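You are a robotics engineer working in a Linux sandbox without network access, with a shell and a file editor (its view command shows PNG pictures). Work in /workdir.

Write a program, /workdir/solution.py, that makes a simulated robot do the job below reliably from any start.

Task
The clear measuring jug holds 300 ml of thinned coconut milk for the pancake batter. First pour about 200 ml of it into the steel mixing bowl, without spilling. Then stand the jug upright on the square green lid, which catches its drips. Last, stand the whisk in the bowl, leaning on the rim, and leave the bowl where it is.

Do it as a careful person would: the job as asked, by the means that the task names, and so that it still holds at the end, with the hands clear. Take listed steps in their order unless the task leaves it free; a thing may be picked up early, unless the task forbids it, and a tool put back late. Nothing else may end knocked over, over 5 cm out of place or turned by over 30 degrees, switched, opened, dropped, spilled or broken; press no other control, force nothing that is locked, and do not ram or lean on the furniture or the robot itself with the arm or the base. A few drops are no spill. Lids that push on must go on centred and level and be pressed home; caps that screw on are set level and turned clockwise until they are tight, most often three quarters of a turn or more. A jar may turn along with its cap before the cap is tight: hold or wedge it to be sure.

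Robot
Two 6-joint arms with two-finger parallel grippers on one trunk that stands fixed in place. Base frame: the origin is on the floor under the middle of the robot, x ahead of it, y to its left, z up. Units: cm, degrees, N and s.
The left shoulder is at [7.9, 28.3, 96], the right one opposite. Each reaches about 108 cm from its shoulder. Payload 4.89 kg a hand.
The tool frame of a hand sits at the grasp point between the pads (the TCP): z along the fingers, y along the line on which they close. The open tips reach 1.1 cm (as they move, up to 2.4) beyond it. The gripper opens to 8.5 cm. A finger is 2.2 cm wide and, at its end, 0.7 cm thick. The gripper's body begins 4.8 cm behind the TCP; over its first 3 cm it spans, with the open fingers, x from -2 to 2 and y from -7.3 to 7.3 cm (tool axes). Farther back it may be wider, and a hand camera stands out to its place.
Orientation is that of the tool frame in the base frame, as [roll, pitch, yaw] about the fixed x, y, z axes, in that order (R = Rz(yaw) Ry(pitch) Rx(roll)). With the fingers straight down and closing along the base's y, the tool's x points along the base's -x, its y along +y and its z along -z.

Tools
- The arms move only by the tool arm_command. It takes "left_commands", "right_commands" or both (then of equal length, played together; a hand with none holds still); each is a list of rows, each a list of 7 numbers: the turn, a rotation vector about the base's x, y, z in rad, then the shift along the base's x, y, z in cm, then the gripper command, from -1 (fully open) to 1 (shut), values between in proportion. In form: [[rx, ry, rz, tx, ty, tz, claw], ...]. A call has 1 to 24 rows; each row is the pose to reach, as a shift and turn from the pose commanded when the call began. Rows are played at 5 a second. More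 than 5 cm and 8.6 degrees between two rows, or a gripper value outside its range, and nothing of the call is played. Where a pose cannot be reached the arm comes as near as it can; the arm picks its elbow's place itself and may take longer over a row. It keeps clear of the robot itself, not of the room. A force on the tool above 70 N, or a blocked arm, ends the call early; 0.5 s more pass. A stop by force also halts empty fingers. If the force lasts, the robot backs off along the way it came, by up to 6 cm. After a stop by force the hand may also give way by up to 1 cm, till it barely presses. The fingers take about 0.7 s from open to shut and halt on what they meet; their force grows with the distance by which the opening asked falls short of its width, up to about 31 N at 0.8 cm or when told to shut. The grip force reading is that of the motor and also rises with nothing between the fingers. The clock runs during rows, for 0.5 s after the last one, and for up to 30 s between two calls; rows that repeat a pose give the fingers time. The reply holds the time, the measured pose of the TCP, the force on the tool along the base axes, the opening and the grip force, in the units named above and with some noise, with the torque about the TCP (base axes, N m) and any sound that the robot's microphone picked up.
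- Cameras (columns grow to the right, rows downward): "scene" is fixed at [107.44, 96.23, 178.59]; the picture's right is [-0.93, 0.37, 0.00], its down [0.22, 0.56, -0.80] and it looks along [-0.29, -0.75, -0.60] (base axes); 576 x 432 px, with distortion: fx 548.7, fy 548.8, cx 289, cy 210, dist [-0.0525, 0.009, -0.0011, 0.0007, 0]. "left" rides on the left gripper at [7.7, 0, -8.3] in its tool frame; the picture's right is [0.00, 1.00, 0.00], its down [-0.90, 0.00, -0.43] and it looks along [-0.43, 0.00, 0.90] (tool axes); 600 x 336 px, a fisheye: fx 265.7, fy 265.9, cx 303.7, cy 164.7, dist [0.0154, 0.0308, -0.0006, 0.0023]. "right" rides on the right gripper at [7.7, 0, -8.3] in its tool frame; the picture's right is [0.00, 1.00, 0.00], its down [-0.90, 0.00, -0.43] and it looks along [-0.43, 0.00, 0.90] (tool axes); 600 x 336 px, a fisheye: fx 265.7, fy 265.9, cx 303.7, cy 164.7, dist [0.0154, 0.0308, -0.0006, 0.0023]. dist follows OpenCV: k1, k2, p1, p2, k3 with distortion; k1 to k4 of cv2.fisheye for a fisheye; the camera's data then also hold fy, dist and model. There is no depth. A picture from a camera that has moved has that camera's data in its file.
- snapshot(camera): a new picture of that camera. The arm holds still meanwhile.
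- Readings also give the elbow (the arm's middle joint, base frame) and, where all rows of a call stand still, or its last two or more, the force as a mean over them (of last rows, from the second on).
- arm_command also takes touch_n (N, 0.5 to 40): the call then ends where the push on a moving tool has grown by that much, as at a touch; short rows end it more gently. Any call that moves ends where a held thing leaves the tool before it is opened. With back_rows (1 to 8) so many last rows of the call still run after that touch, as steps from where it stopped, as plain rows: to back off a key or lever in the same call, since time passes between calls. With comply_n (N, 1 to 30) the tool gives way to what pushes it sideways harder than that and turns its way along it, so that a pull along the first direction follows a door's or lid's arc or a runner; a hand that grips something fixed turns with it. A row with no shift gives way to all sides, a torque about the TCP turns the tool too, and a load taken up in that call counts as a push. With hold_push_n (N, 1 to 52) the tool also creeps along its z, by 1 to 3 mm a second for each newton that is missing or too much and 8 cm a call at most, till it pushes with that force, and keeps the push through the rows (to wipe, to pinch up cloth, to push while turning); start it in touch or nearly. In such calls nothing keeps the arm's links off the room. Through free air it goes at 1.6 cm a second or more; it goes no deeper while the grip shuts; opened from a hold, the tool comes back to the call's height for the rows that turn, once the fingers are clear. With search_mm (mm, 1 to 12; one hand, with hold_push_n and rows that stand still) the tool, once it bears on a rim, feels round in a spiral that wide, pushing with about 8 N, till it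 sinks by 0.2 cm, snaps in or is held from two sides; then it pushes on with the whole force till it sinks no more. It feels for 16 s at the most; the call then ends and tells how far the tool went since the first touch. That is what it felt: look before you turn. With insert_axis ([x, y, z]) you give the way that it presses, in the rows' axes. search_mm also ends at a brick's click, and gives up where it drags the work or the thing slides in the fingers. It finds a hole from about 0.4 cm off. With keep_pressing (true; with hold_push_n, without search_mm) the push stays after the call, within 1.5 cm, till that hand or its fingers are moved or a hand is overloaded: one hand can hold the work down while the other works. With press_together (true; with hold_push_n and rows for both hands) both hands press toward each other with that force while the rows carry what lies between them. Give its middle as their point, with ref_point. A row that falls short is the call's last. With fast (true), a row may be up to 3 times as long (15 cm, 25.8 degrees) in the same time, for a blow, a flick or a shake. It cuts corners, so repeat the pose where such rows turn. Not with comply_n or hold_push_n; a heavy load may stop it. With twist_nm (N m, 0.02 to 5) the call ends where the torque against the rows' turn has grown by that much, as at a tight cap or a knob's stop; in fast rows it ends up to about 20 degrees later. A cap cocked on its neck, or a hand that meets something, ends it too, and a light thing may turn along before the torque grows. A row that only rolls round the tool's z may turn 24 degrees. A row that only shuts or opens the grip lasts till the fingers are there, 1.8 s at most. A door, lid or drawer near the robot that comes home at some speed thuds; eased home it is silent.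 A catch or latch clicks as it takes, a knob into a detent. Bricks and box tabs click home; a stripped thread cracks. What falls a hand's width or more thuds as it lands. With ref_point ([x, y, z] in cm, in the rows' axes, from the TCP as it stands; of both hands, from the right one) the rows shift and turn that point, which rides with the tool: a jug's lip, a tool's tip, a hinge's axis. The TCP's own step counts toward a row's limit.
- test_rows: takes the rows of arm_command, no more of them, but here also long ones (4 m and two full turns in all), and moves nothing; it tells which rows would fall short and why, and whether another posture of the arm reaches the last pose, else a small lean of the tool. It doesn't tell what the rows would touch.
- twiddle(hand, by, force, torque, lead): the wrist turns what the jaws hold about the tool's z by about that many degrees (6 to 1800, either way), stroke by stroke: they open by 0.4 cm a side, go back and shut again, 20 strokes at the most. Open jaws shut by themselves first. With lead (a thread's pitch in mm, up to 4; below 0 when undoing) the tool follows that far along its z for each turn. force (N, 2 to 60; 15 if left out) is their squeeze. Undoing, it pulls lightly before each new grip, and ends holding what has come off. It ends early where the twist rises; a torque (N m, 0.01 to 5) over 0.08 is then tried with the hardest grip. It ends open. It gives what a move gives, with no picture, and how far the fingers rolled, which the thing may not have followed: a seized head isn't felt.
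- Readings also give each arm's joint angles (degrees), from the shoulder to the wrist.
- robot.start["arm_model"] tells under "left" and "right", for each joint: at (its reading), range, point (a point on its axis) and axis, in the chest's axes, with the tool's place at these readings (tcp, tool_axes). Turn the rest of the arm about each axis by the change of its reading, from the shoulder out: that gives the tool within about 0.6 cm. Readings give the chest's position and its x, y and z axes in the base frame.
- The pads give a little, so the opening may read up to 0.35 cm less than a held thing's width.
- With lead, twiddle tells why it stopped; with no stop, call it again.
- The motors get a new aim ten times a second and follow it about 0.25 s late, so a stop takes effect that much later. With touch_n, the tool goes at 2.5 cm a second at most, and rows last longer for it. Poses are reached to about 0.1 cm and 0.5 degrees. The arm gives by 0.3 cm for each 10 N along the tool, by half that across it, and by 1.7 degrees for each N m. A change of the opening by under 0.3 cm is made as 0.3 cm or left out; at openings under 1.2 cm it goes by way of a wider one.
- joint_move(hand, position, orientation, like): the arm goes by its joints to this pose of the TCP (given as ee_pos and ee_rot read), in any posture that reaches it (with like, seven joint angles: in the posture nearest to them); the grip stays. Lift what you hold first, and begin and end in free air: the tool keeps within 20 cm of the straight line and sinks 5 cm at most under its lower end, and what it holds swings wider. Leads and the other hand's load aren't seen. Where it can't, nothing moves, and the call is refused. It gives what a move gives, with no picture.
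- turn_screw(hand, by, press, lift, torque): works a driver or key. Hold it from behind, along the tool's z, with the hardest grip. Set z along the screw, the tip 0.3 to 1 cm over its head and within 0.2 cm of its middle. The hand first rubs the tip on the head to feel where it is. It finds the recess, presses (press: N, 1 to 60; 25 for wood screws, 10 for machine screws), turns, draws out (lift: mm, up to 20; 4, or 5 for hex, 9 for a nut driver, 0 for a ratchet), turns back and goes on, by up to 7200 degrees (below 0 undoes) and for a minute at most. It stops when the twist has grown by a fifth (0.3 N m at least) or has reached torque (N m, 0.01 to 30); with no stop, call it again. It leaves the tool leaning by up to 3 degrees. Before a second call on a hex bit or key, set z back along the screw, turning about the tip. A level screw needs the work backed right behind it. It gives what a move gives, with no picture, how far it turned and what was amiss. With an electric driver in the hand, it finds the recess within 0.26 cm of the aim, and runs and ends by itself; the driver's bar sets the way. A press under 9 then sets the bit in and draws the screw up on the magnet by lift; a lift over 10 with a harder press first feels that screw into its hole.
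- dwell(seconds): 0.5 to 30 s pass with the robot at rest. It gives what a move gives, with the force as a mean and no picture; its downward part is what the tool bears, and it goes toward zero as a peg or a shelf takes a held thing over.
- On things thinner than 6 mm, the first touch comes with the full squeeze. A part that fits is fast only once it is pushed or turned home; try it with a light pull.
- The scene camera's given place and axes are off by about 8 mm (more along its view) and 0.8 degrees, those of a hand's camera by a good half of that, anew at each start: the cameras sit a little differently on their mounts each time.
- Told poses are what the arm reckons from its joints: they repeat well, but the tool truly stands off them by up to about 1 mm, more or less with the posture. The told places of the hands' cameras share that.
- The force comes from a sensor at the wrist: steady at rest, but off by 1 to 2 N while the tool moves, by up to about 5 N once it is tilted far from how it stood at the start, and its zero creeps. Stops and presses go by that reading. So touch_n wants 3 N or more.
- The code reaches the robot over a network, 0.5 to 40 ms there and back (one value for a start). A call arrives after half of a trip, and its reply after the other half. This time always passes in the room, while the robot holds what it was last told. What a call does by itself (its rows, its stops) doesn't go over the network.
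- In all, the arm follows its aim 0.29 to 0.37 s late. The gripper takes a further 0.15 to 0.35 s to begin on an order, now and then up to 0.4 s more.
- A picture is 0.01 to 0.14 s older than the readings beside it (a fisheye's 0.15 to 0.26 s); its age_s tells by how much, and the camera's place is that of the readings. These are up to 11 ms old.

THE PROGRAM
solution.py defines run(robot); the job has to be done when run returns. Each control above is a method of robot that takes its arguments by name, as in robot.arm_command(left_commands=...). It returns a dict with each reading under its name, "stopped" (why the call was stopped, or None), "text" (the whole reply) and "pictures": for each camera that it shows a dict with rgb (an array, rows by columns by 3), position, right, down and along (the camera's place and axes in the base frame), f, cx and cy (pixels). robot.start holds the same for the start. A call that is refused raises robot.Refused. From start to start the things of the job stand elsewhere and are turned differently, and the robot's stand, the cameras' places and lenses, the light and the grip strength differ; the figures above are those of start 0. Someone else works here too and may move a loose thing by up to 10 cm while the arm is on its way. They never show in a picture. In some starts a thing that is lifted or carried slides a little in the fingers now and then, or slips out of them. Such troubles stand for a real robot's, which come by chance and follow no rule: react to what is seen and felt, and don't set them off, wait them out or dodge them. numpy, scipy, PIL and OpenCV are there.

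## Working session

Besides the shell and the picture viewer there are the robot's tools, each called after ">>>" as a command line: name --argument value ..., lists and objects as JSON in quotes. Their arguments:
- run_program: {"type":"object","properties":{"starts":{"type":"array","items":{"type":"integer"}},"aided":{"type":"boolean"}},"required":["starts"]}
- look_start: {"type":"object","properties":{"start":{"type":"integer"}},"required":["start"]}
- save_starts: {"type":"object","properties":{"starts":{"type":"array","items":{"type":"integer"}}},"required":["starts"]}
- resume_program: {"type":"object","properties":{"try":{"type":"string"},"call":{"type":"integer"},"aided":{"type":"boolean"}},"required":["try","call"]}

Start 0 reads:
time: 0.0
left_ee_pos: [53.17, 34.96, 115.95]
left_ee_rot: [-179.9, -0.1, 179.9]
left_wrist_force: [0.0, 0.0, 0.0]
left_ft_torque: [0.0, 0.0, 0.0]
left_gripper_width: 8.52
left_grip_force: 0.1
left_joint angles: [-7.9, -4.5, 0.0, 91.9, 87.3, 89.9, -8.0]
left_elbow: [2.78, 40.81, 138.38]
right_ee_pos: [38.83, -59.3, 116.79]
right_ee_rot: [-180.0, 0.0, 180.0]
right_wrist_force: [0.0, 0.0, 0.0]
right_ft_torque: [0.0, 0.0, 0.0]
right_gripper_width: 8.52
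right_grip_force: 0.0
right_joint angles: [-48.9, -19.6, 0.0, 102.3, 82.7, 90.0, -48.9]
right_elbow: [-2.91, -30.8, 136.01]
chest position: [0.01, 0.0, 95.99]
chest axes: [[1.0, 0.0, 0.0], [0.0, 1.0, 0.0], [0.0, 0.0, 1.0]]
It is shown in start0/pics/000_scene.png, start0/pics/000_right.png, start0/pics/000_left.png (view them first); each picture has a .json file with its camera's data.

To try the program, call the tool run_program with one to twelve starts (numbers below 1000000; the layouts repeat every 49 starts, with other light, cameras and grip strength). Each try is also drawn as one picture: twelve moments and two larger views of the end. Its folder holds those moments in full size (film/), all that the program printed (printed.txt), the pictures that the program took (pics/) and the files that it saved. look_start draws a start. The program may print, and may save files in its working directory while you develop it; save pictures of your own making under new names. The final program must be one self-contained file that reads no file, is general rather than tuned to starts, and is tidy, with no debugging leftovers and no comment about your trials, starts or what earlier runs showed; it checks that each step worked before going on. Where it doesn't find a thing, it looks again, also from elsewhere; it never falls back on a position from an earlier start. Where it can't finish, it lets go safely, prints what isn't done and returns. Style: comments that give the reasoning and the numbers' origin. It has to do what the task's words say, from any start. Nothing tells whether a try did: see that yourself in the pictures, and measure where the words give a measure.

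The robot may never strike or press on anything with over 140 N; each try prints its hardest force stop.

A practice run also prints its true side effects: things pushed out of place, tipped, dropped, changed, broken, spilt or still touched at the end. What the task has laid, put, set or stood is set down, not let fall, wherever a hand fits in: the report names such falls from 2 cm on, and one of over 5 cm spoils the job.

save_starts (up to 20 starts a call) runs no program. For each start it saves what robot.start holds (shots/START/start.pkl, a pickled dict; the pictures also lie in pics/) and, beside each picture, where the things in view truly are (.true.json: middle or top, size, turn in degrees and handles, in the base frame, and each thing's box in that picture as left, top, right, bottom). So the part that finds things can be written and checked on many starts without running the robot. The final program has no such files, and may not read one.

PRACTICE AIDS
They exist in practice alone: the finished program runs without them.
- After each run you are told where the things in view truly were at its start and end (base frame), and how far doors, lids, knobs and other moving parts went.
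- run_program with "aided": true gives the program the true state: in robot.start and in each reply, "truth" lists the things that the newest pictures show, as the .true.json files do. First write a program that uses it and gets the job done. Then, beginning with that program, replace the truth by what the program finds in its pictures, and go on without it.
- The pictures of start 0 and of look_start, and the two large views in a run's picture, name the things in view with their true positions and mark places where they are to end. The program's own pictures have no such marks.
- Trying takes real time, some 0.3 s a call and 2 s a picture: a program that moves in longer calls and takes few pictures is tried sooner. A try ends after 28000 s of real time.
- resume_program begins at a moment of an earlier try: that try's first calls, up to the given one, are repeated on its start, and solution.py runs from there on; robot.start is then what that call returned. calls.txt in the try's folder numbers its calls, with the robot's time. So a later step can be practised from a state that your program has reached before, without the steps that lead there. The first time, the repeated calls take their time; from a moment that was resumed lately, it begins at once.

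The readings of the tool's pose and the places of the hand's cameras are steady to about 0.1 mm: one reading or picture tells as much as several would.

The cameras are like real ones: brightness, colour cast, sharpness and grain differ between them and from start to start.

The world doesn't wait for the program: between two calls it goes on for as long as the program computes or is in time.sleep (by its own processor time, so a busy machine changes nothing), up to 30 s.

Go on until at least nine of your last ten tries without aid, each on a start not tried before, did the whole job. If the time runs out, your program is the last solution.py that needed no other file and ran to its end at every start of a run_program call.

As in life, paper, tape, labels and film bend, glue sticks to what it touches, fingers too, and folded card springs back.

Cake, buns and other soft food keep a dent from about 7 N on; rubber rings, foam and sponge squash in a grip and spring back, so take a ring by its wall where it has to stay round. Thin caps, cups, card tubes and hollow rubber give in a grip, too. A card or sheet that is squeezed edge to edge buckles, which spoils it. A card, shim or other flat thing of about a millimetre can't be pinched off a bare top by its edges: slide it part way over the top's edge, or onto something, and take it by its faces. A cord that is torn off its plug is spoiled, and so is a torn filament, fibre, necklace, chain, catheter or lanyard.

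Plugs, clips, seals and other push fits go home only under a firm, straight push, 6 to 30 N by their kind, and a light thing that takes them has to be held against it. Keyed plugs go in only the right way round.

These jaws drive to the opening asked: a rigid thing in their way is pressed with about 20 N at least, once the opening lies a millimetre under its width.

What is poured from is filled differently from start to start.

```bash
cd /workdir; ls -laR . | head -50; cat start0/pics/*.json; nproc; python3 -V; python3 -c "import cv2, scipy, numpy; print(cv2.__version__, scipy.__version__, numpy.__version__)"
```

```text
.:
total 16
drwxr-xr-x  4 agent agent 4096 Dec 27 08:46 .
drwxr-xr-x 22 root  root  4096 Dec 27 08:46 ..
drwxr-xr-x  2 agent agent 4096 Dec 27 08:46 pics
drwxr-xr-x  3 agent agent 4096 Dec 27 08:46 start0

./pics:
total 8
drwxr-xr-x 2 agent agent 4096 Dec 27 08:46 .
drwxr-xr-x 4 agent agent 4096 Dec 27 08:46 ..

./start0:
total 12
drwxr-xr-x 3 agent agent 4096 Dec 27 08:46 .
drwxr-xr-x 4 agent agent 4096 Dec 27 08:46 ..
drwxr-xr-x 2 agent agent 4096 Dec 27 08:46 pics

./start0/pics:
total 860
drwxr-xr-x 2 agent agent   4096 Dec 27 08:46 .
drwxr-xr-x 3 agent agent   4096 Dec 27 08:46 ..
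-rw-r--r-- 1 agent agent    269 Jan  1  1970 000_left.json
-rw-r--r-- 1 agent agent 241354 Jan  1  1970 000_left.png
-rw-r--r-- 1 agent agent    270 Jan  1  1970 000_right.json
-rw-r--r-- 1 agent agent 287446 Jan  1  1970 000_right.png
-rw-r--r-- 1 agent agent    274 Jan  1  1970 000_scene.json
-rw-r--r-- 1 agent agent 326414 Jan  1  1970 000_scene.png
{"position": [45.47, 34.91, 124.25], "right": [0.0019, 1.0, -0.0005], "down": [0.9038, -0.0015, 0.428], "along": [0.428, -0.0013, -0.9038], "f": 265.7, "cx": 303.7, "cy": 164.7, "fy": 265.9, "dist": [0.0154, 0.0308, -0.0006, 0.0023], "model": "fisheye", "age_s": 0.191}{"position": [31.15, -59.32, 125.09], "right": [0.0001, 1.0, 0.0007], "down": [0.9033, -0.0004, 0.4292], "along": [0.4292, 0.0006, -0.9033], "f": 265.7, "cx": 303.7, "cy": 164.7, "fy": 265.9, "dist": [0.0154, 0.0308, -0.0006, 0.0023], "model": "fisheye", "age_s": 0.212}{"position": [107.44, 96.23, 178.59], "right": [-0.9305, 0.3664, 0.0], "down": [0.2189, 0.556, -0.8019], "along": [-0.2938, -0.7461, -0.5975], "f": 548.7, "cx": 289.0, "cy": 210.0, "fy": 548.8, "dist": [-0.0525, 0.009, -0.0011, 0.0007, 0], "model": "radial", "age_s": 0.045}2
Python 3.13.15
4.12.0 1.16.1 2.3.5
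```

View /workdir/start0/pics/000_scene.png

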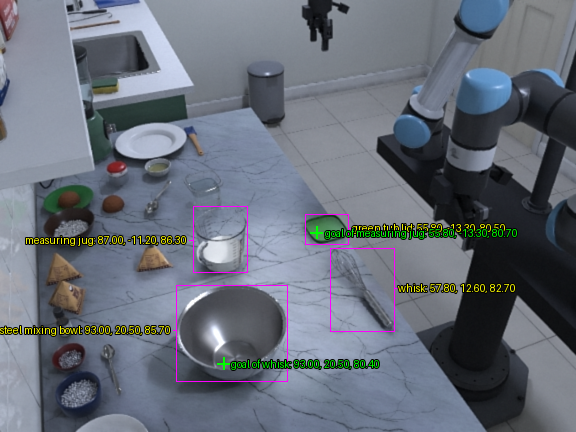

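View /workdir/start0/pics/000_right.png

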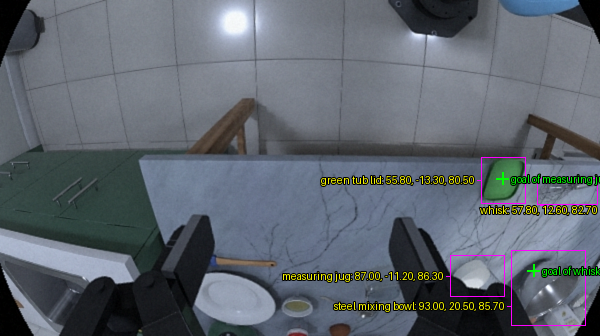

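View /workdir/start0/pics/000_left.png

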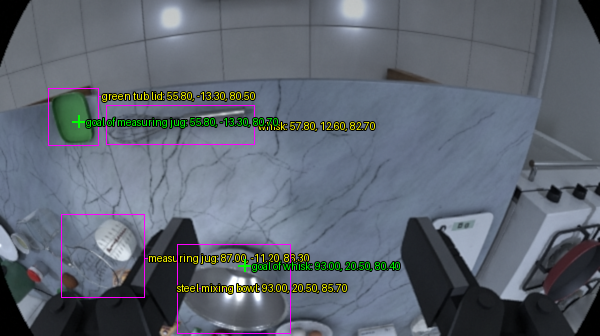

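>>> save_starts --starts '[0,1,2,3,4,5,6,7,8,9,10,11,12,13,14,15,16,17,18,19]'

```text
shots/0: start.pkl, pics/000_scene.true.json, pics/000_right.true.json, pics/000_left.true.json
shots/1: start.pkl, pics/000_scene.true.json, pics/000_right.true.json, pics/000_left.true.json
shots/2: start.pkl, pics/000_scene.true.json, pics/000_right.true.json, pics/000_left.true.json
shots/3: start.pkl, pics/000_scene.true.json, pics/000_right.true.json, pics/000_left.true.json
shots/4: start.pkl, pics/000_scene.true.json, pics/000_right.true.json, pics/000_left.true.json
shots/5: start.pkl, pics/000_scene.true.json, pics/000_right.true.json, pics/000_left.true.json
shots/6: start.pkl, pics/000_scene.true.json, pics/000_right.true.json, pics/000_left.true.json
shots/7: start.pkl, pics/000_scene.true.json, pics/000_right.true.json, pics/000_left.true.json
shots/8: start.pkl, pics/000_scene.true.json, pics/000_right.true.json, pics/000_left.true.json
shots/9: start.pkl, pics/000_scene.true.json, pics/000_right.true.json, pics/000_left.true.json
shots/10: start.pkl, pics/000_scene.true.json, pics/000_right.true.json, pics/000_left.true.json
shots/11: start.pkl, pics/000_scene.true.json, pics/000_right.true.json, pics/000_left.true.json
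shots/12: start.pkl, pics/000_scene.true.json, pics/000_right.true.json, pics/000_left.true.json
shots/13: start.pkl, pics/000_scene.true.json, pics/000_right.true.json, pics/000_left.true.json
shots/14: start.pkl, pics/000_scene.true.json, pics/000_right.true.json, pics/000_left.true.json
shots/15: start.pkl, pics/000_scene.true.json, pics/000_right.true.json, pics/000_left.true.json
shots/16: start.pkl, pics/000_scene.true.json, pics/000_right.true.json, pics/000_left.true.json
shots/17: start.pkl, pics/000_scene.true.json, pics/000_right.true.json, pics/000_left.true.json
shots/18: start.pkl, pics/000_scene.true.json, pics/000_right.true.json, pics/000_left.true.json
shots/19: start.pkl, pics/000_scene.true.json, pics/000_right.true.json, pics/000_left.true.json
```

```bash
cd /workdir; ls shots/0 shots/0/pics; cat shots/0/pics/000_scene.true.json; echo; python3 -c "
import pickle
d=pickle.load(open('shots/0/start.pkl','rb'))
for k,v in d.items():
    if k=='pictures':
        for c,p in v.items(): print(c,{a:(b if a!='rgb' else b.shape) for a,b in p.items()})
    else: print(k,':',v)
"
```

```text
shots/0:
pics
start.pkl

shots/0/pics:
000_left.json
000_left.png
000_left.true.json
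000_right.json
000_right.png
000_right.true.json
000_scene.json
000_scene.png
000_scene.true.json
{"time_s": 0.0, "things": [{"name": "measuring jug", "centre": [87.0, -11.2, 86.3], "size": [17.9, 13.2, 12.6], "yaw": 40.0, "tilt": 0, "foot_top_z": [80.0, 92.6], "handles": [[93.3, -5.9, 88.5]], "box": [193, 206, 247, 272]}, {"name": "steel mixing bowl", "centre": [93.0, 20.5, 85.7], "size": [23.0, 22.6, 11.5], "yaw": 114.0, "tilt": 0, "foot_top_z": [80.0, 91.5], "box": [176, 285, 287, 381]}, {"name": "green tub lid", "centre": [55.8, -13.3, 80.5], "size": [10.7, 10.7, 1.1], "yaw": -90.0, "tilt": 0, "foot_top_z": [80.0, 81.1], "box": [305, 214, 348, 244]}, {"name": "whisk", "centre": [57.8, 12.6, 82.7], "size": [28.9, 5.6, 5.3], "yaw": -87.0, "tilt": 0, "foot_top_z": [80.0, 85.3], "handles": [[57.2, 20.6, 81.4]], "box": [330, 248, 394, 331]}, {"name": "mixing bowl", "top": [93.0, 20.5, 80.4], "size": [7.8, 7.8], "yaw": 114.0}]}
stopped : None
text : time: 0.0
left_ee_pos: [53.17, 34.96, 115.95]
left_ee_rot: [-179.9, -0.1, 179.9]
left_wrist_force: [0.0, 0.0, 0.0]
left_ft_torque: [0.0, 0.0, 0.0]
left_gripper_width: 8.52
left_grip_force: 0.1
left_joint angles: [-7.9, -4.5, 0.0, 91.9, 87.3, 89.9, -8.0]
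left_elbow: [2.78, 40.81, 138.38]
right_ee_pos: [38.83, -59.3, 116.79]
right_ee_rot: [-180.0, 0.0, 180.0]
right_wrist_force: [0.0, 0.0, 0.0]
right_ft_torque: [0.0, 0.0, 0.0]
right_gripper_width: 8.52
right_grip_force: 0.0
right_joint angles: [-48.9, -19.6, 0.0, 102.3, 82.7, 90.0, -48.9]
right_elbow: [-2.91, -30.8, 136.01]
chest position: [0.01, 0.0, 95.99]
chest axes: [[1.0, 0.0, 0.0], [0.0, 1.0, 0.0], [0.0, 0.0, 1.0]]
time : 0.0
left_ee_pos : [53.17, 34.96, 115.95]
left_ee_rot : [-179.9, -0.1, 179.9]
left_wrist_force : [0.0, 0.0, 0.0]
left_ft_torque : [0.0, 0.0, 0.0]
left_gripper_width : 8.52
left_grip_force : 0.1
left_joint angles : [-7.9, -4.5, 0.0, 91.9, 87.3, 89.9, -8.0]
left_elbow : [2.78, 40.81, 138.38]
right_ee_pos : [38.83, -59.3, 116.79]
right_ee_rot : [-180.0, 0.0, 180.0]
right_wrist_force : [0.0, 0.0, 0.0]
right_ft_torque : [0.0, 0.0, 0.0]
right_gripper_width : 8.52
right_grip_force : 0.0
right_joint angles : [-48.9, -19.6, 0.0, 102.3, 82.7, 90.0, -48.9]
right_elbow : [-2.91, -30.8, 136.01]
chest position : [0.01, 0.0, 95.99]
chest axes : [[1.0, 0.0, 0.0], [0.0, 1.0, 0.0], [0.0, 0.0, 1.0]]
scene {'position': array([107.44,  96.23, 178.59]), 'right': array([-0.9305,  0.3664,  0.    ]), 'down': array([ 0.2189,  0.556 , -0.8019]), 'along': array([-0.2938, -0.7461, -0.5975]), 'f': 548.7, 'cx': 289.0, 'cy': 210.0, 'fy': 548.8, 'dist': array([-0.0525,  0.009 , -0.0011,  0.0007,  0.    ]), 'model': 'radial', 'age_s': 0.045, 'rgb': (432, 576, 3)}
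right {'position': array([ 31.15, -59.32, 125.09]), 'right': array([1.e-04, 1.e+00, 7.e-04]), 'down': array([ 9.033e-01, -4.000e-04,  4.292e-01]), 'along': array([ 4.292e-01,  6.000e-04, -9.033e-01]), 'f': 265.7, 'cx': 303.7, 'cy': 164.7, 'fy': 265.9, 'dist': array([ 0.0154,  0.0308, -0.0006,  0.0023]), 'model': 'fisheye', 'age_s': 0.212, 'rgb': (336, 600, 3)}
left {'position': array([ 45.47,  34.91, 124.25]), 'right': array([ 1.9e-03,  1.0e+00, -5.0e-04]), 'down': array([ 0.9038, -0.0015,  0.428 ]), 'along': array([ 0.428 , -0.0013, -0.9038]), 'f': 265.7, 'cx': 303.7, 'cy': 164.7, 'fy': 265.9, 'dist': array([ 0.0154,  0.0308, -0.0006,  0.0023]), 'model': 'fisheye', 'age_s': 0.191, 'rgb': (336, 600, 3)}
arm_model : {'left': {'at': [-7.88, -4.54, 0.0, 91.9, 87.26, 89.92, -8.01], 'range': [[-170.0, 170.0], [-95.0, 112.0], [0.0, 0.0], [2.0, 164.0], [-66.0, 273.0], [-170.0, 170.0], [-175.0, 175.0]], 'point': [[6.0, 42.0, 0.0], [7.89, 28.33, 0.0], [7.89, 28.33, 0.0], [2.76, 40.84, 42.37], [41.55, 46.21, 44.17], [43.29, 33.63, 44.17], [53.18, 34.99, 34.16]], 'axis': [[0.0, 0.0, -1.0], [-0.1371, 0.9906, 0.0], [0.0, 0.0, 0.0], [-0.1371, 0.9906, 0.0], [0.1371, -0.9906, 0.0], [0.9906, 0.1371, -0.0016], [0.0014, 0.0016, 1.0]], 'slides': [False, False, False, False, False, False, False], 'tcp': [53.16, 34.97, 19.95], 'tool_axes': [[-1.0, 0.0023, 0.0014], [0.0023, 1.0, -0.0016], [-0.0014, -0.0016, -1.0]]}, 'right': {'at': [-48.93, -19.64, 0.0, 102.34, 82.71, 90.01, -48.9], 'range': [[-170.0, 170.0], [-95.0, 112.0], [0.0, 0.0], [2.0, 164.0], [-66.0, 273.0], [-170.0, 170.0], [-175.0, 175.0]], 'point': [[6.0, -42.0, 0.0], [16.4, -32.93, 0.0], [16.4, -32.93, 0.0], [-2.86, -30.77, 40.03], [22.69, -60.09, 45.01], [32.26, -51.74, 45.01], [38.83, -59.28, 35.01]], 'axis': [[0.0, 0.0, 1.0], [0.7539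, 0.657, 0.0], [0.0, 0.0, 0.0], [0.7539, 0.657, 0.0], [-0.7539, -0.657, 0.0], [-0.657, 0.7539, 0.0], [-0.0002, -0.0002, -1.0]], 'slides': [False, False, False, False, False, False, False], 'tcp': [38.83, -59.29, 20.8], 'tool_axes': [[-1.0, 0.0005, 0.0002], [0.0005, 1.0, -0.0002], [-0.0002, -0.0002, -1.0]]}}
```

>>> save_starts --starts '[20,21,22,23,24,25,26,27,28,29,30,31,32,33,34,35,36,37,38,39]'

```text
shots/20: start.pkl, pics/000_scene.true.json, pics/000_right.true.json, pics/000_left.true.json
shots/21: start.pkl, pics/000_scene.true.json, pics/000_right.true.json, pics/000_left.true.json
shots/22: start.pkl, pics/000_scene.true.json, pics/000_right.true.json, pics/000_left.true.json
shots/23: start.pkl, pics/000_scene.true.json, pics/000_right.true.json, pics/000_left.true.json
shots/24: start.pkl, pics/000_scene.true.json, pics/000_right.true.json, pics/000_left.true.json
shots/25: start.pkl, pics/000_scene.true.json, pics/000_right.true.json, pics/000_left.true.json
shots/26: start.pkl, pics/000_scene.true.json, pics/000_right.true.json, pics/000_left.true.json
shots/27: start.pkl, pics/000_scene.true.json, pics/000_right.true.json, pics/000_left.true.json
shots/28: start.pkl, pics/000_scene.true.json, pics/000_right.true.json, pics/000_left.true.json
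shots/29: start.pkl, pics/000_scene.true.json, pics/000_right.true.json, pics/000_left.true.json
shots/30: start.pkl, pics/000_scene.true.json, pics/000_right.true.json, pics/000_left.true.json
shots/31: start.pkl, pics/000_scene.true.json, pics/000_right.true.json, pics/000_left.true.json
shots/32: start.pkl, pics/000_scene.true.json, pics/000_right.true.json, pics/000_left.true.json
shots/33: start.pkl, pics/000_scene.true.json, pics/000_right.true.json, pics/000_left.true.json
shots/34: start.pkl, pics/000_scene.true.json, pics/000_right.true.json, pics/000_left.true.json
shots/35: start.pkl, pics/000_scene.true.json, pics/000_right.true.json, pics/000_left.true.json
shots/36: start.pkl, pics/000_scene.true.json, pics/000_right.true.json, pics/000_left.true.json
shots/37: start.pkl, pics/000_scene.true.json, pics/000_right.true.json, pics/000_left.true.json
shots/38: start.pkl, pics/000_scene.true.json, pics/000_right.true.json, pics/000_left.true.json
shots/39: start.pkl, pics/000_scene.true.json, pics/000_right.true.json, pics/000_left.true.json
```

>>> save_starts --starts '[40,41,42,43,44,45,46,47,48]'

```text
shots/40: start.pkl, pics/000_scene.true.json, pics/000_right.true.json, pics/000_left.true.json
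shots/41: start.pkl, pics/000_scene.true.json, pics/000_right.true.json, pics/000_left.true.json
shots/42: start.pkl, pics/000_scene.true.json, pics/000_right.true.json, pics/000_left.true.json
shots/43: start.pkl, pics/000_scene.true.json, pics/000_right.true.json, pics/000_left.true.json
shots/44: start.pkl, pics/000_scene.true.json, pics/000_right.true.json, pics/000_left.true.json
shots/45: start.pkl, pics/000_scene.true.json, pics/000_right.true.json, pics/000_left.true.json
shots/46: start.pkl, pics/000_scene.true.json, pics/000_right.true.json, pics/000_left.true.json
shots/47: start.pkl, pics/000_scene.true.json, pics/000_right.true.json, pics/000_left.true.json
shots/48: start.pkl, pics/000_scene.true.json, pics/000_right.true.json, pics/000_left.true.json
```

```bash
cd /workdir; mkdir -p tools v; cat > tools/tab.py <<'E'
import json,pickle,numpy as np
for s in range(49):
    th={}
    for c in ('scene','left','right'):
        for t in json.load(open(f'shots/{s}/pics/000_{c}.true.json'))['things']:
            th.setdefault(t['name'],t)
    d=pickle.load(open(f'shots/{s}/start.pkl','rb'))
    o=f'{s:2d} '
    for n,t in th.items():
        if 'centre' in t: o+=f"{n.split()[-1]} {t['centre']} {t['size']} y{t['yaw']} | "
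    print(o, d['chest position'], d['pictures']['scene']['position'])
E
python3 tools/tab.py
python3 - <<'E'
import cv2,numpy as np
for k in range(0,49,12):
    ims=[cv2.imread(f'/workdir/shots/{s}/pics/000_scene.png') for s in range(k,min(k+12,49))]
    ims=[cv2.putText(cv2.resize(i,(576,432)),str(k+j),(5,25),0,0.9,(0,0,255),2) for j,i in enumerate(ims)]
    while len(ims)<12: ims.append(np.zeros_like(ims[0]))
    cv2.imwrite(f'/workdir/v/m{k}.jpg',np.vstack([np.hstack(ims[r*3:r*3+3]) for r in range(4)]))
E
```

```text
 0 jug [87.0, -11.2, 86.3] [17.9, 13.2, 12.6] y40.0 | bowl [93.0, 20.5, 85.7] [23.0, 22.6, 11.5] y114.0 | lid [55.8, -13.3, 80.5] [10.7, 10.7, 1.1] y-90.0 | whisk [57.8, 12.6, 82.7] [28.9, 5.6, 5.3] y-87.0 |  [0.01, 0.0, 95.99] [107.44  96.23 178.59]
 1 jug [89.8, -4.1, 86.3] [17.9, 13.2, 12.6] y-168.0 | bowl [98.8, 23.8, 85.7] [23.0, 22.6, 11.5] y177.0 | lid [70.4, -29.1, 80.5] [10.7, 10.7, 1.1] y134.0 | whisk [58.8, 8.1, 82.7] [28.9, 5.6, 5.3] y67.0 |  [-0.01, 0.0, 96.02] [ 71.38  76.08 146.09]
 2 jug [83.6, -21.9, 86.3] [17.9, 13.2, 12.6] y93.0 | bowl [87.0, 21.3, 85.7] [23.0, 22.6, 11.5] y155.0 | lid [59.2, -29.9, 80.5] [10.7, 10.7, 1.1] y14.0 | whisk [58.3, 9.7, 82.7] [28.9, 5.6, 5.3] y70.0 |  [0.0, 0.02, 96.02] [108.46  95.98 170.35]
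 3 jug [86.3, -10.1, 86.3] [17.9, 13.2, 12.6] y-177.0 | bowl [93.2, 25.1, 85.7] [23.0, 22.6, 11.5] y139.0 | lid [66.0, -4.9, 80.5] [10.7, 10.7, 1.1] y-95.0 | whisk [61.5, 17.6, 82.7] [28.9, 5.6, 5.3] y75.0 |  [0.02, -0.01, 96.0] [102.39  65.52 158.61]
 4 jug [87.1, 2.5, 86.3] [17.9, 13.2, 12.6] y-160.0 | bowl [86.2, 37.3, 85.7] [23.0, 22.6, 11.5] y-119.0 | lid [58.2, -23.2, 80.5] [10.7, 10.7, 1.1] y-14.0 | whisk [58.2, 17.9, 82.7] [28.9, 5.6, 5.3] y68.0 |  [0.02, -0.01, 95.98] [103.12  67.09 177.71]
 5 jug [94.1, -5.6, 86.3] [17.9, 13.2, 12.6] y90.0 | bowl [87.5, 19.5, 85.7] [23.0, 22.6, 11.5] y-82.0 | lid [76.4, -33.2, 80.5] [10.7, 10.7, 1.1] y88.0 | whisk [68.2, -10.2, 82.7] [28.9, 5.6, 5.3] y33.0 |  [-0.01, 0.0, 96.0] [ 84.7  -64.02 164.74]
 6 jug [95.0, 21.0, 86.3] [17.9, 13.2, 12.6] y-3.0 | bowl [83.0, 48.3, 85.7] [23.0, 22.6, 11.5] y-70.0 | lid [62.5, -30.7, 80.5] [10.7, 10.7, 1.1] y-16.0 | whisk [61.8, 3.9, 82.7] [28.9, 5.6, 5.3] y127.0 |  [0.01, 0.01, 95.98] [ 75.68  90.42 171.92]
 7 jug [94.3, 6.1, 86.3] [17.9, 13.2, 12.6] y-178.0 | bowl [91.5, 39.5, 85.7] [23.0, 22.6, 11.5] y47.0 | lid [64.1, -35.6, 80.5] [10.7, 10.7, 1.1] y100.0 | whisk [58.9, 12.2, 82.7] [28.9, 5.6, 5.3] y-61.0 |  [-0.01, 0.02, 96.01] [ 90.28  71.53 177.11]
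 8 jug [86.3, -13.8, 86.3] [17.9, 13.2, 12.6] y100.0 | bowl [95.7, 42.4, 85.7] [23.0, 22.6, 11.5] y-157.0 | lid [63.9, -37.7, 80.5] [10.7, 10.7, 1.1] y83.0 | whisk [65.3, -6.7, 82.7] [28.9, 5.6, 5.3] y-57.0 |  [0.0, -0.0, 96.0] [ 81.95 -58.96 182.08]
 9 jug [83.8, 3.1, 86.3] [17.9, 13.2, 12.6] y-87.0 | bowl [89.2, 36.9, 85.7] [23.0, 22.6, 11.5] y-123.0 | lid [56.1, -25.0, 80.5] [10.7, 10.7, 1.1] y-91.0 | whisk [54.1, 16.1, 82.7] [28.9, 5.6, 5.3] y108.0 |  [0.0, -0.01, 95.99] [105.12  60.02 180.77]
10 jug [79.8, -16.0, 86.3] [17.9, 13.2, 12.6] y-85.0 | bowl [77.6, 27.6, 85.7] [23.0, 22.6, 11.5] y113.0 | lid [62.7, -25.7, 80.5] [10.7, 10.7, 1.1] y80.0 | whisk [55.8, 6.8, 82.7] [28.9, 5.6, 5.3] y87.0 |  [-0.01, -0.01, 96.01] [ 97.71  93.34 181.63]
11 jug [85.9, -21.2, 86.3] [17.9, 13.2, 12.6] y-108.0 | bowl [94.6, 14.3, 85.7] [23.0, 22.6, 11.5] y-176.0 | lid [65.5, -26.7, 80.5] [10.7, 10.7, 1.1] y46.0 | whisk [67.0, 8.7, 82.7] [28.9, 5.6, 5.3] y76.0 |  [0.01, 0.0, 96.01] [ 84.45  73.53 197.61]
12 jug [88.4, -9.4, 86.3] [17.9, 13.2, 12.6] y78.0 | bowl [84.2, 41.0, 85.7] [23.0, 22.6, 11.5] y65.0 | lid [70.1, -41.3, 80.5] [10.7, 10.7, 1.1] y-118.0 | whisk [59.3, 12.3, 82.7] [28.9, 5.6, 5.3] y-98.0 |  [-0.0, 0.0, 96.01] [ 90.81  58.67 185.99]
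13 jug [83.7, -16.5, 86.3] [17.9, 13.2, 12.6] y-13.0 | bowl [85.2, 8.9, 85.7] [23.0, 22.6, 11.5] y4.0 | lid [64.6, -27.4, 80.5] [10.7, 10.7, 1.1] y135.0 | whisk [60.5, 10.7, 82.7] [28.9, 5.6, 5.3] y64.0 |  [0.01, -0.0, 95.99] [ 86.8   56.15 153.67]
14 jug [91.2, -18.5, 86.3] [17.9, 13.2, 12.6] y53.0 | bowl [84.9, 38.2, 85.7] [23.0, 22.6, 11.5] y129.0 | lid [63.9, -25.3, 80.5] [10.7, 10.7, 1.1] y151.0 | whisk [80.1, 12.2, 82.7] [28.9, 5.6, 5.3] y22.0 |  [-0.0, -0.0, 96.0] [112.34  67.96 167.33]
15 jug [96.1, 6.9, 86.3] [17.9, 13.2, 12.6] y-3.0 | bowl [89.3, 38.1, 85.7] [23.0, 22.6, 11.5] y-139.0 | lid [62.4, -24.6, 80.5] [10.7, 10.7, 1.1] y-89.0 | whisk [66.8, -2.0, 82.7] [28.9, 5.6, 5.3] y10.0 |  [0.0, 0.01, 95.99] [118.16  65.9  169.14]
16 jug [83.9, -2.3, 86.3] [17.9, 13.2, 12.6] y-100.0 | bowl [88.6, 35.3, 85.7] [23.0, 22.6, 11.5] y-47.0 | lid [57.4, -39.3, 80.5] [10.7, 10.7, 1.1] y-94.0 | whisk [60.1, 1.1, 82.7] [28.9, 5.6, 5.3] y-24.0 |  [0.01, 0.01, 95.99] [114.46  81.09 205.91]
17 jug [83.4, -13.6, 86.3] [17.9, 13.2, 12.6] y80.0 | bowl [78.4, 19.1, 85.7] [23.0, 22.6, 11.5] y-27.0 | lid [63.0, -34.1, 80.5] [10.7, 10.7, 1.1] y17.0 | whisk [57.1, -9.2, 82.6] [28.9, 5.6, 5.3] y-33.0 |  [0.02, -0.02, 96.01] [104.03  49.07 160.86]
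18 jug [73.8, -8.2, 86.3] [17.9, 13.2, 12.6] y92.0 | bowl [91.2, 20.8, 85.7] [23.0, 22.6, 11.5] y-123.0 | lid [62.6, -39.4, 80.5] [10.7, 10.7, 1.1] y35.0 | whisk [51.9, 0.8, 82.7] [28.9, 5.6, 5.3] y-90.0 |  [-0.01, 0.02, 95.99] [ 94.54  62.37 158.62]
19 jug [81.5, -0.2, 86.3] [17.9, 13.2, 12.6] y-178.0 | bowl [91.6, 22.8, 85.7] [23.0, 22.6, 11.5] y-164.0 | lid [62.7, -30.2, 80.5] [10.7, 10.7, 1.1] y-49.0 | whisk [65.8, 11.7, 82.7] [28.9, 5.6, 5.3] y98.0 |  [-0.01, 0.02, 95.99] [ 88.05 -78.76 146.26]
20 jug [85.0, -13.3, 86.3] [17.9, 13.2, 12.6] y158.0 | bowl [88.4, 43.7, 85.7] [23.0, 22.6, 11.5] y114.0 | lid [60.2, -25.9, 80.5] [10.7, 10.7, 1.1] y-153.0 | whisk [62.6, 18.3, 82.7] [28.9, 5.6, 5.3] y-73.0 |  [-0.0, -0.0, 96.01] [113.55 -72.08 177.15]
21 jug [84.1, -20.5, 86.3] [17.9, 13.2, 12.6] y59.0 | bowl [97.0, 20.7, 85.7] [23.0, 22.6, 11.5] y-152.0 | lid [64.0, -40.5, 80.5] [10.7, 10.7, 1.1] y-142.0 | whisk [56.7, 4.7, 82.7] [28.9, 5.6, 5.3] y-104.0 |  [-0.01, -0.01, 96.0] [105.29 -85.06 197.11]
22 jug [90.8, -6.1, 86.3] [17.9, 13.2, 12.6] y-15.0 | bowl [96.2, 34.3, 85.7] [23.0, 22.6, 11.5] y-73.0 | lid [67.3, -20.7, 80.5] [10.7, 10.7, 1.1] y-60.0 | whisk [68.4, 12.1, 82.7] [28.9, 5.6, 5.3] y111.0 |  [-0.01, -0.0, 96.01] [ 60.58  89.47 148.52]
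23 jug [97.1, 3.6, 86.3] [17.9, 13.2, 12.6] y132.0 | bowl [95.0, 36.7, 85.7] [23.0, 22.6, 11.5] y-162.0 | lid [67.6, -29.5, 80.5] [10.7, 10.7, 1.1] y-5.0 | whisk [60.2, 14.0, 82.7] [28.9, 5.6, 5.3] y102.0 |  [-0.01, 0.0, 95.99] [105.98  69.6  167.8 ]
24 jug [83.3, 0.2, 86.3] [17.9, 13.2, 12.6] y113.0 | bowl [93.4, 40.2, 85.7] [23.0, 22.6, 11.5] y175.0 | lid [64.4, -31.9, 80.5] [10.7, 10.7, 1.1] y-48.0 | whisk [56.7, 5.6, 82.7] [28.9, 5.6, 5.3] y46.0 |  [0.0, 0.0, 95.97] [107.68  58.93 172.27]
25 jug [83.0, -4.4, 86.3] [17.9, 13.2, 12.6] y-176.0 | bowl [84.1, 31.4, 85.7] [23.0, 22.6, 11.5] y-50.0 | lid [71.2, -24.9, 80.5] [10.7, 10.7, 1.1] y29.0 | whisk [59.6, -1.1, 82.7] [28.9, 5.6, 5.3] y-74.0 |  [-0.0, -0.01, 95.99] [ 96.55 -60.35 156.45]
26 jug [82.0, -2.9, 86.3] [17.9, 13.2, 12.6] y-52.0 | bowl [80.1, 43.3, 85.7] [23.0, 22.6, 11.5] y109.0 | lid [62.5, -31.8, 80.5] [10.7, 10.7, 1.1] y80.0 | whisk [52.4, 4.0, 82.7] [28.9, 5.6, 5.3] y-89.0 |  [-0.01, 0.0, 96.01] [103.74  69.29 167.91]
27 jug [92.0, -16.5, 86.3] [17.9, 13.2, 12.6] y-155.0 | bowl [100.4, 24.6, 85.7] [23.0, 22.6, 11.5] y28.0 | lid [66.6, -30.2, 80.5] [10.7, 10.7, 1.1] y-70.0 | whisk [67.9, 7.5, 82.7] [28.9, 5.6, 5.3] y64.0 |  [0.01, 0.01, 95.99] [113.8  -77.42 198.74]
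28 jug [82.2, -14.4, 86.3] [17.9, 13.2, 12.6] y107.0 | bowl [77.9, 33.1, 85.7] [23.0, 22.6, 11.5] y105.0 | lid [57.3, -29.8, 80.5] [10.7, 10.7, 1.1] y175.0 | whisk [56.3, 2.4, 82.7] [28.9, 5.6, 5.3] y78.0 |  [0.01, 0.02, 96.01] [109.61 -20.06 176.83]
29 jug [88.2, -9.1, 86.3] [17.9, 13.2, 12.6] y69.0 | bowl [89.9, 41.1, 85.7] [23.0, 22.6, 11.5] y98.0 | lid [64.9, -20.4, 80.5] [10.7, 10.7, 1.1] y-41.0 | whisk [66.5, 20.6, 82.7] [28.9, 5.6, 5.3] y102.0 |  [-0.0, -0.01, 96.0] [ 87.41 -40.33 178.62]
30 jug [81.2, -20.6, 86.3] [17.9, 13.2, 12.6] y-41.0 | bowl [91.3, 40.7, 85.7] [23.0, 22.6, 11.5] y116.0 | lid [62.1, -40.1, 80.5] [10.7, 10.7, 1.1] y9.0 | whisk [58.7, 11.2, 82.7] [28.9, 5.6, 5.3] y-118.0 |  [-0.01, 0.02, 95.99] [111.29  84.34 153.49]
31 jug [99.7, 0.8, 86.3] [17.9, 13.2, 12.6] y-14.0 | bowl [90.7, 31.2, 85.7] [23.0, 22.6, 11.5] y83.0 | lid [58.7, -21.2, 80.5] [10.7, 10.7, 1.1] y-147.0 | whisk [72.7, 1.9, 82.7] [28.9, 5.6, 5.3] y134.0 |  [0.0, 0.0, 95.99] [ 92.   102.64 188.25]
32 jug [89.1, -16.8, 86.3] [17.9, 13.2, 12.6] y107.0 | bowl [94.5, 39.4, 85.7] [23.0, 22.6, 11.5] y-141.0 | lid [67.7, -26.3, 80.5] [10.7, 10.7, 1.1] y-145.0 | whisk [57.6, 3.5, 82.7] [28.9, 5.6, 5.3] y72.0 |  [-0.0, 0.0, 96.01] [ 87.33  68.96 175.64]
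33 jug [80.6, -11.2, 86.3] [17.9, 13.2, 12.6] y155.0 | bowl [80.4, 17.8, 85.7] [23.0, 22.6, 11.5] y-90.0 | lid [58.1, -38.6, 80.5] [10.7, 10.7, 1.1] y-111.0 | whisk [61.9, -7.4, 82.7] [28.9, 5.6, 5.3] y94.0 |  [-0.02, -0.01, 96.01] [ 39.7  -60.47 170.  ]
34 jug [76.5, -5.4, 86.3] [17.9, 13.2, 12.6] y-176.0 | bowl [75.5, 20.0, 85.7] [23.0, 22.6, 11.5] y-82.0 | lid [61.4, -33.0, 80.5] [10.7, 10.7, 1.1] y52.0 | whisk [54.7, 7.6, 82.7] [28.9, 5.6, 5.3] y-95.0 |  [-0.0, 0.0, 96.0] [108.89 -40.95 165.93]
35 jug [97.7, 4.5, 86.3] [17.9, 13.2, 12.6] y-13.0 | bowl [100.8, 30.4, 85.7] [23.0, 22.6, 11.5] y112.0 | lid [71.6, -12.1, 80.5] [10.7, 10.7, 1.1] y-152.0 | whisk [72.4, 21.3, 82.7] [28.9, 5.6, 5.3] y-99.0 |  [0.01, -0.01, 96.0] [ 90.94  69.66 177.06]
36 jug [92.8, -25.1, 86.3] [17.9, 13.2, 12.6] y-128.0 | bowl [89.1, 14.4, 85.7] [23.0, 22.6, 11.5] y-85.0 | lid [67.4, -41.1, 80.5] [10.7, 10.7, 1.1] y-96.0 | whisk [64.3, -7.0, 82.7] [28.9, 5.6, 5.3] y97.0 |  [-0.01, 0.0, 96.0] [ 93.39  59.58 201.47]
37 jug [77.0, -3.9, 86.3] [17.9, 13.2, 12.6] y-169.0 | bowl [93.2, 42.7, 85.7] [23.0, 22.6, 11.5] y-156.0 | lid [57.8, -10.7, 80.5] [10.7, 10.7, 1.1] y2.0 | whisk [65.2, 14.1, 82.7] [28.9, 5.6, 5.3] y-172.0 |  [-0.0, -0.01, 96.0] [ 61.87 -44.2  174.87]
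38 jug [91.3, -4.9, 86.3] [17.9, 13.2, 12.6] y-6.0 | bowl [96.6, 20.3, 85.7] [23.0, 22.6, 11.5] y-24.0 | lid [63.2, -38.1, 80.5] [10.7, 10.7, 1.1] y-7.0 | whisk [74.7, -6.1, 82.7] [28.9, 5.6, 5.3] y91.0 |  [0.02, 0.0, 96.0] [ 50.9   71.92 152.57]
39 jug [83.5, -2.0, 86.3] [17.9, 13.2, 12.6] y-139.0 | bowl [90.2, 26.2, 85.7] [23.0, 22.6, 11.5] y-44.0 | lid [74.1, -25.2, 80.5] [10.7, 10.7, 1.1] y-94.0 | whisk [61.3, 4.7, 82.7] [28.9, 5.6, 5.3] y104.0 |  [-0.0, -0.0, 96.01] [ 94.49  63.46 165.37]
40 jug [88.0, 1.9, 86.3] [17.9, 13.2, 12.6] y6.0 | bowl [89.7, 25.0, 85.7] [23.0, 22.6, 11.5] y-82.0 | lid [74.7, -17.4, 80.5] [10.7, 10.7, 1.1] y-87.0 | whisk [65.8, 4.1, 82.7] [28.9, 5.6, 5.3] y-66.0 |  [-0.01, 0.01, 95.99] [ 85.   -39.02 171.72]
41 jug [81.5, 11.3, 86.3] [17.9, 13.2, 12.6] y-80.0 | bowl [88.1, 44.9, 85.7] [23.0, 22.6, 11.5] y-102.0 | lid [57.6, -42.7, 80.5] [10.7, 10.7, 1.1] y80.0 | whisk [61.5, 11.6, 82.7] [28.9, 5.6, 5.3] y89.0 |  [0.01, -0.01, 96.0] [ 93.23 -64.5  180.27]
42 jug [80.1, -5.5, 86.3] [17.9, 13.2, 12.6] y-83.0 | bowl [91.0, 21.9, 85.7] [23.0, 22.6, 11.5] y-167.0 | lid [66.7, -26.6, 80.5] [10.7, 10.7, 1.1] y64.0 | whisk [59.9, 0.8, 82.7] [28.9, 5.6, 5.3] y58.0 |  [-0.02, -0.01, 96.01] [ 81.9  -65.42 155.97]
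43 jug [103.4, 1.3, 86.3] [17.9, 13.2, 12.6] y-168.0 | bowl [104.1, 32.8, 85.7] [23.0, 22.6, 11.5] y-94.0 | lid [73.7, -31.3, 80.5] [10.7, 10.7, 1.1] y-101.0 | whisk [63.9, 26.5, 82.7] [28.9, 5.6, 5.3] y83.0 |  [0.0, 0.01, 96.01] [120.26  43.29 174.02]
44 jug [81.4, -13.8, 86.3] [17.9, 13.2, 12.6] y158.0 | bowl [79.2, 27.5, 85.7] [23.0, 22.6, 11.5] y177.0 | lid [59.7, -33.8, 80.5] [10.7, 10.7, 1.1] y135.0 | whisk [55.7, 19.2, 82.7] [28.9, 5.6, 5.3] y-96.0 |  [-0.01, -0.0, 95.99] [ 98.72 -55.2  165.75]
45 jug [84.3, -12.4, 86.3] [17.9, 13.2, 12.6] y-169.0 | bowl [90.6, 26.1, 85.7] [23.0, 22.6, 11.5] y67.0 | lid [58.6, -31.8, 80.5] [10.7, 10.7, 1.1] y-137.0 | whisk [59.7, 9.6, 82.7] [28.9, 5.6, 5.3] y55.0 |  [-0.01, -0.0, 96.02] [ 66.96  79.31 154.38]
46 jug [81.5, -15.2, 86.3] [17.9, 13.2, 12.6] y-85.0 | bowl [81.6, 21.3, 85.7] [23.0, 22.6, 11.5] y-80.0 | lid [65.2, -47.9, 80.5] [10.7, 10.7, 1.1] y-89.0 | whisk [55.7, 0.2, 82.7] [28.9, 5.6, 5.3] y53.0 |  [0.01, -0.01, 96.0] [ 88.03  66.14 153.01]
47 jug [85.7, -11.3, 86.3] [17.9, 13.2, 12.6] y-106.0 | bowl [90.9, 32.3, 85.7] [23.0, 22.6, 11.5] y138.0 | lid [63.9, -43.8, 80.5] [10.7, 10.7, 1.1] y-134.0 | whisk [66.1, 14.5, 82.7] [28.9, 5.6, 5.3] y-77.0 |  [0.01, -0.01, 95.99] [ 67.51  60.35 181.77]
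48 jug [76.7, -0.8, 86.3] [17.9, 13.2, 12.6] y-138.0 | bowl [87.7, 35.4, 85.7] [23.0, 22.6, 11.5] y-66.0 | lid [52.5, -36.6, 80.5] [10.7, 10.7, 1.1] y164.0 | whisk [53.6, 19.4, 82.7] [28.9, 5.6, 5.3] y118.0 |  [-0.0, -0.01, 96.0] [ 96.61 -54.72 180.99]
```

View /workdir/v/m0.jpg

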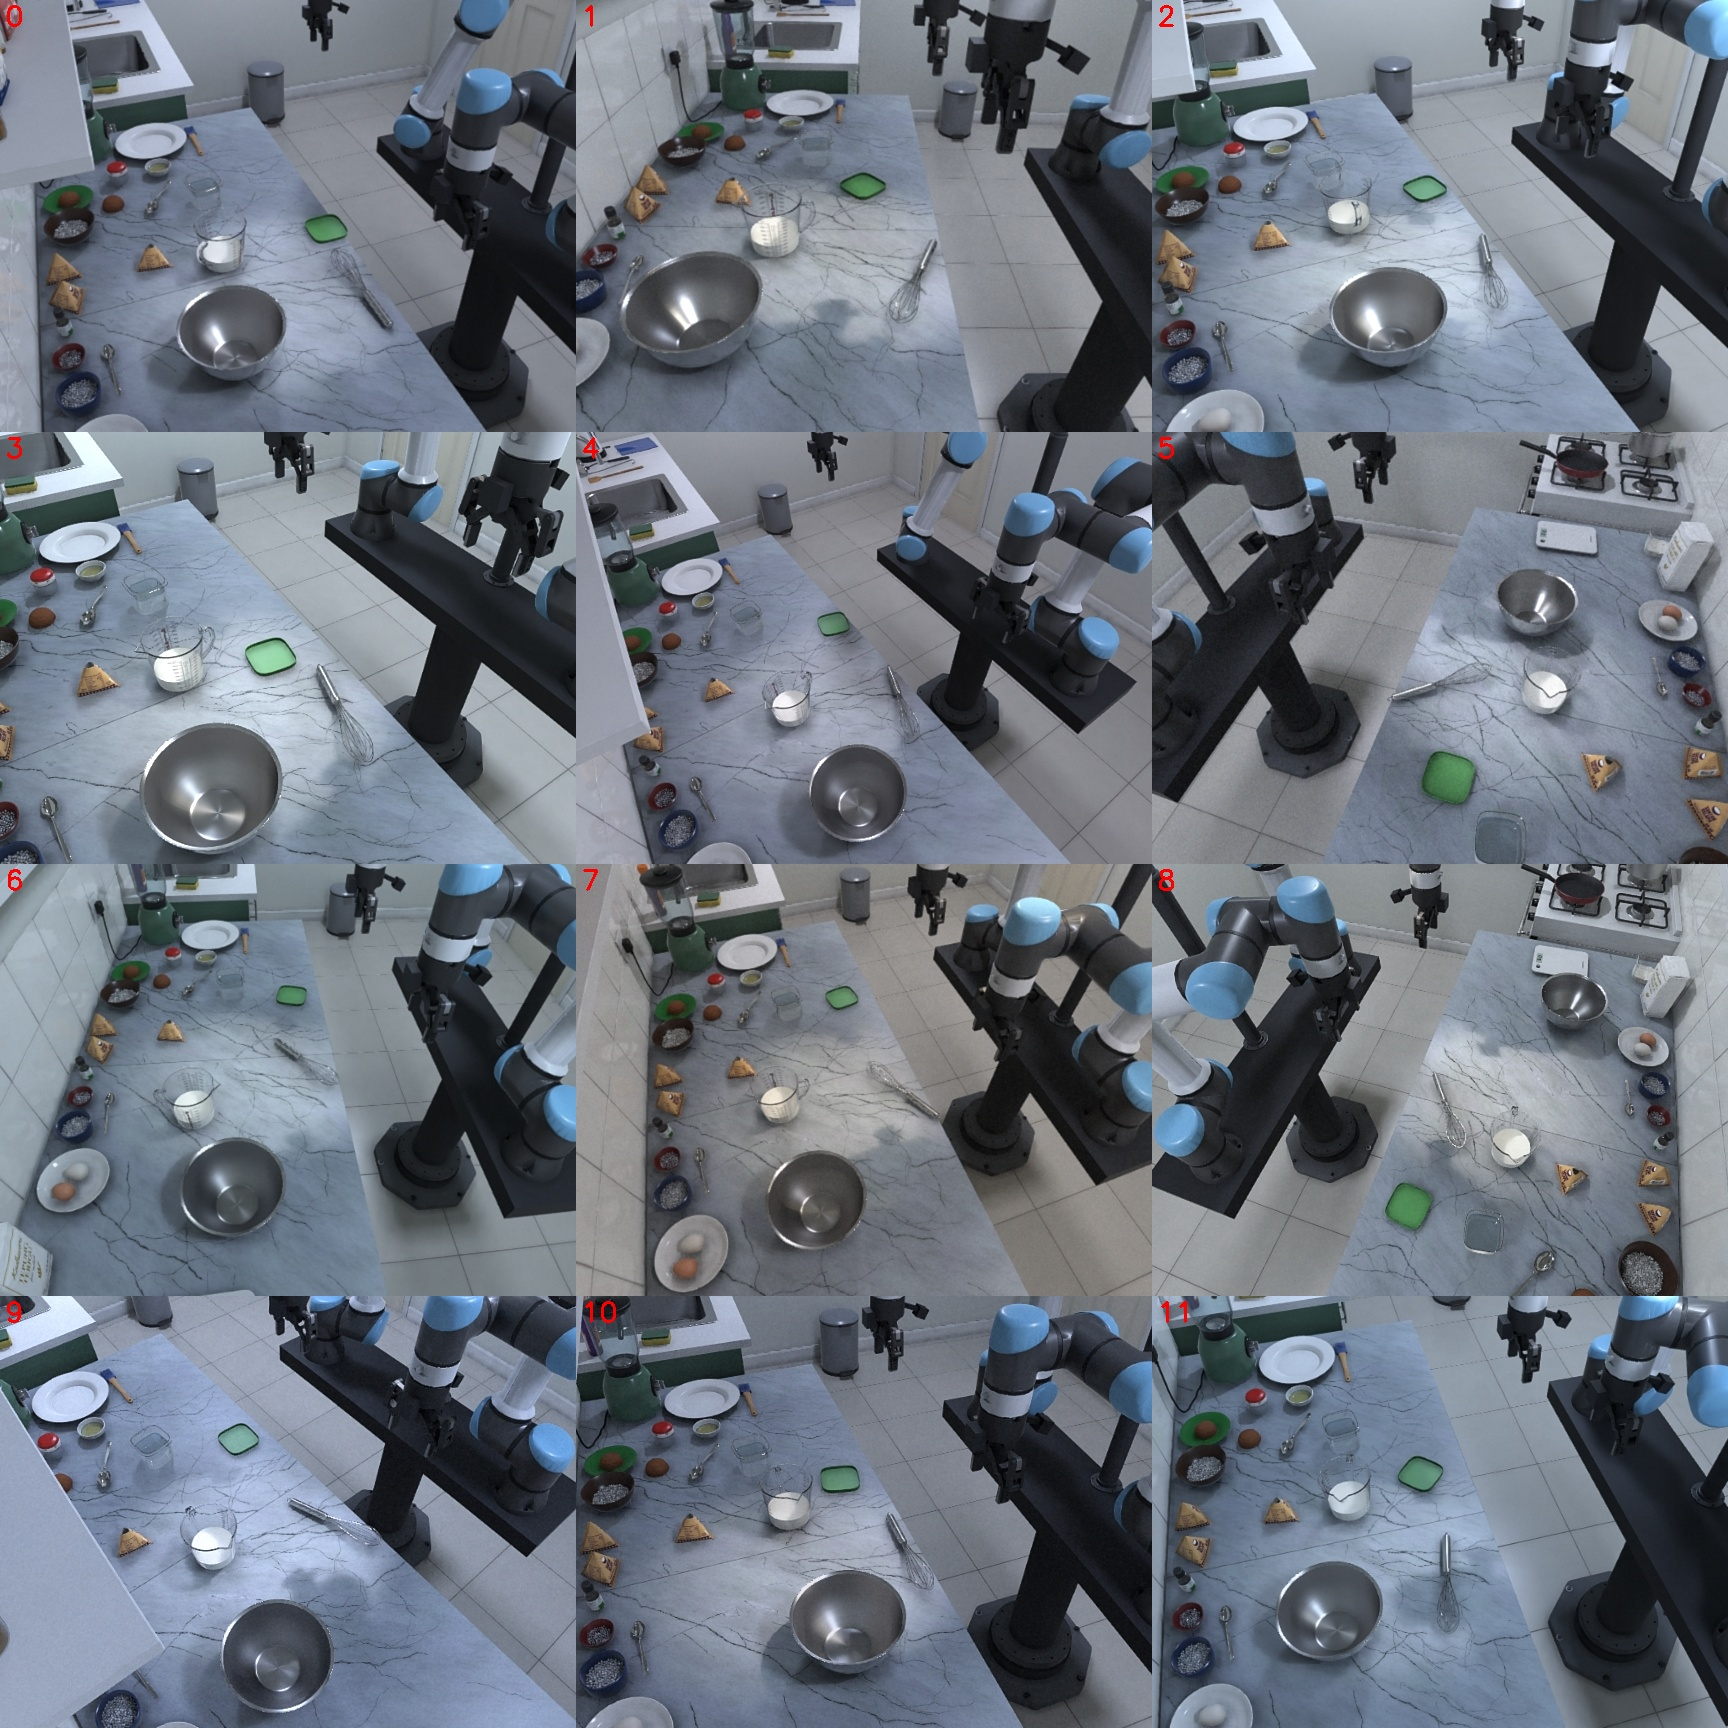

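```bash
cd /workdir; python3 - <<'E'
import cv2,numpy as np,json
ims=[]
for s in range(49):
    im=cv2.imread(f'/workdir/shots/{s}/pics/000_scene.png')
    for t in json.load(open(f'shots/{s}/pics/000_scene.true.json'))['things']:
        if t['name']=='measuring jug':
            l,tp,r,b=t['box']; cx,cy=(l+r)//2,(tp+b)//2
            p=cv2.copyMakeBorder(im,60,60,60,60,0)
            c=cv2.resize(p[cy+10:cy+110,cx+10:cx+110],(300,300),interpolation=cv2.INTER_CUBIC)
            ims.append(cv2.putText(c,str(s),(5,25),0,0.9,(0,0,255),2))
cv2.imwrite('v/jugs.jpg',np.vstack([np.hstack(ims[r*6:r*6+6]) for r in range(4)]))
ims=[cv2.imread(f'/workdir/shots/{s}/pics/000_{c}.png') for s in (1,3,5,6) for c in('left','right')]
cv2.imwrite('v/hands.jpg',np.vstack([np.hstack(ims[r*2:r*2+2]) for r in range(4)]))
E
```

```text
(no output)
```

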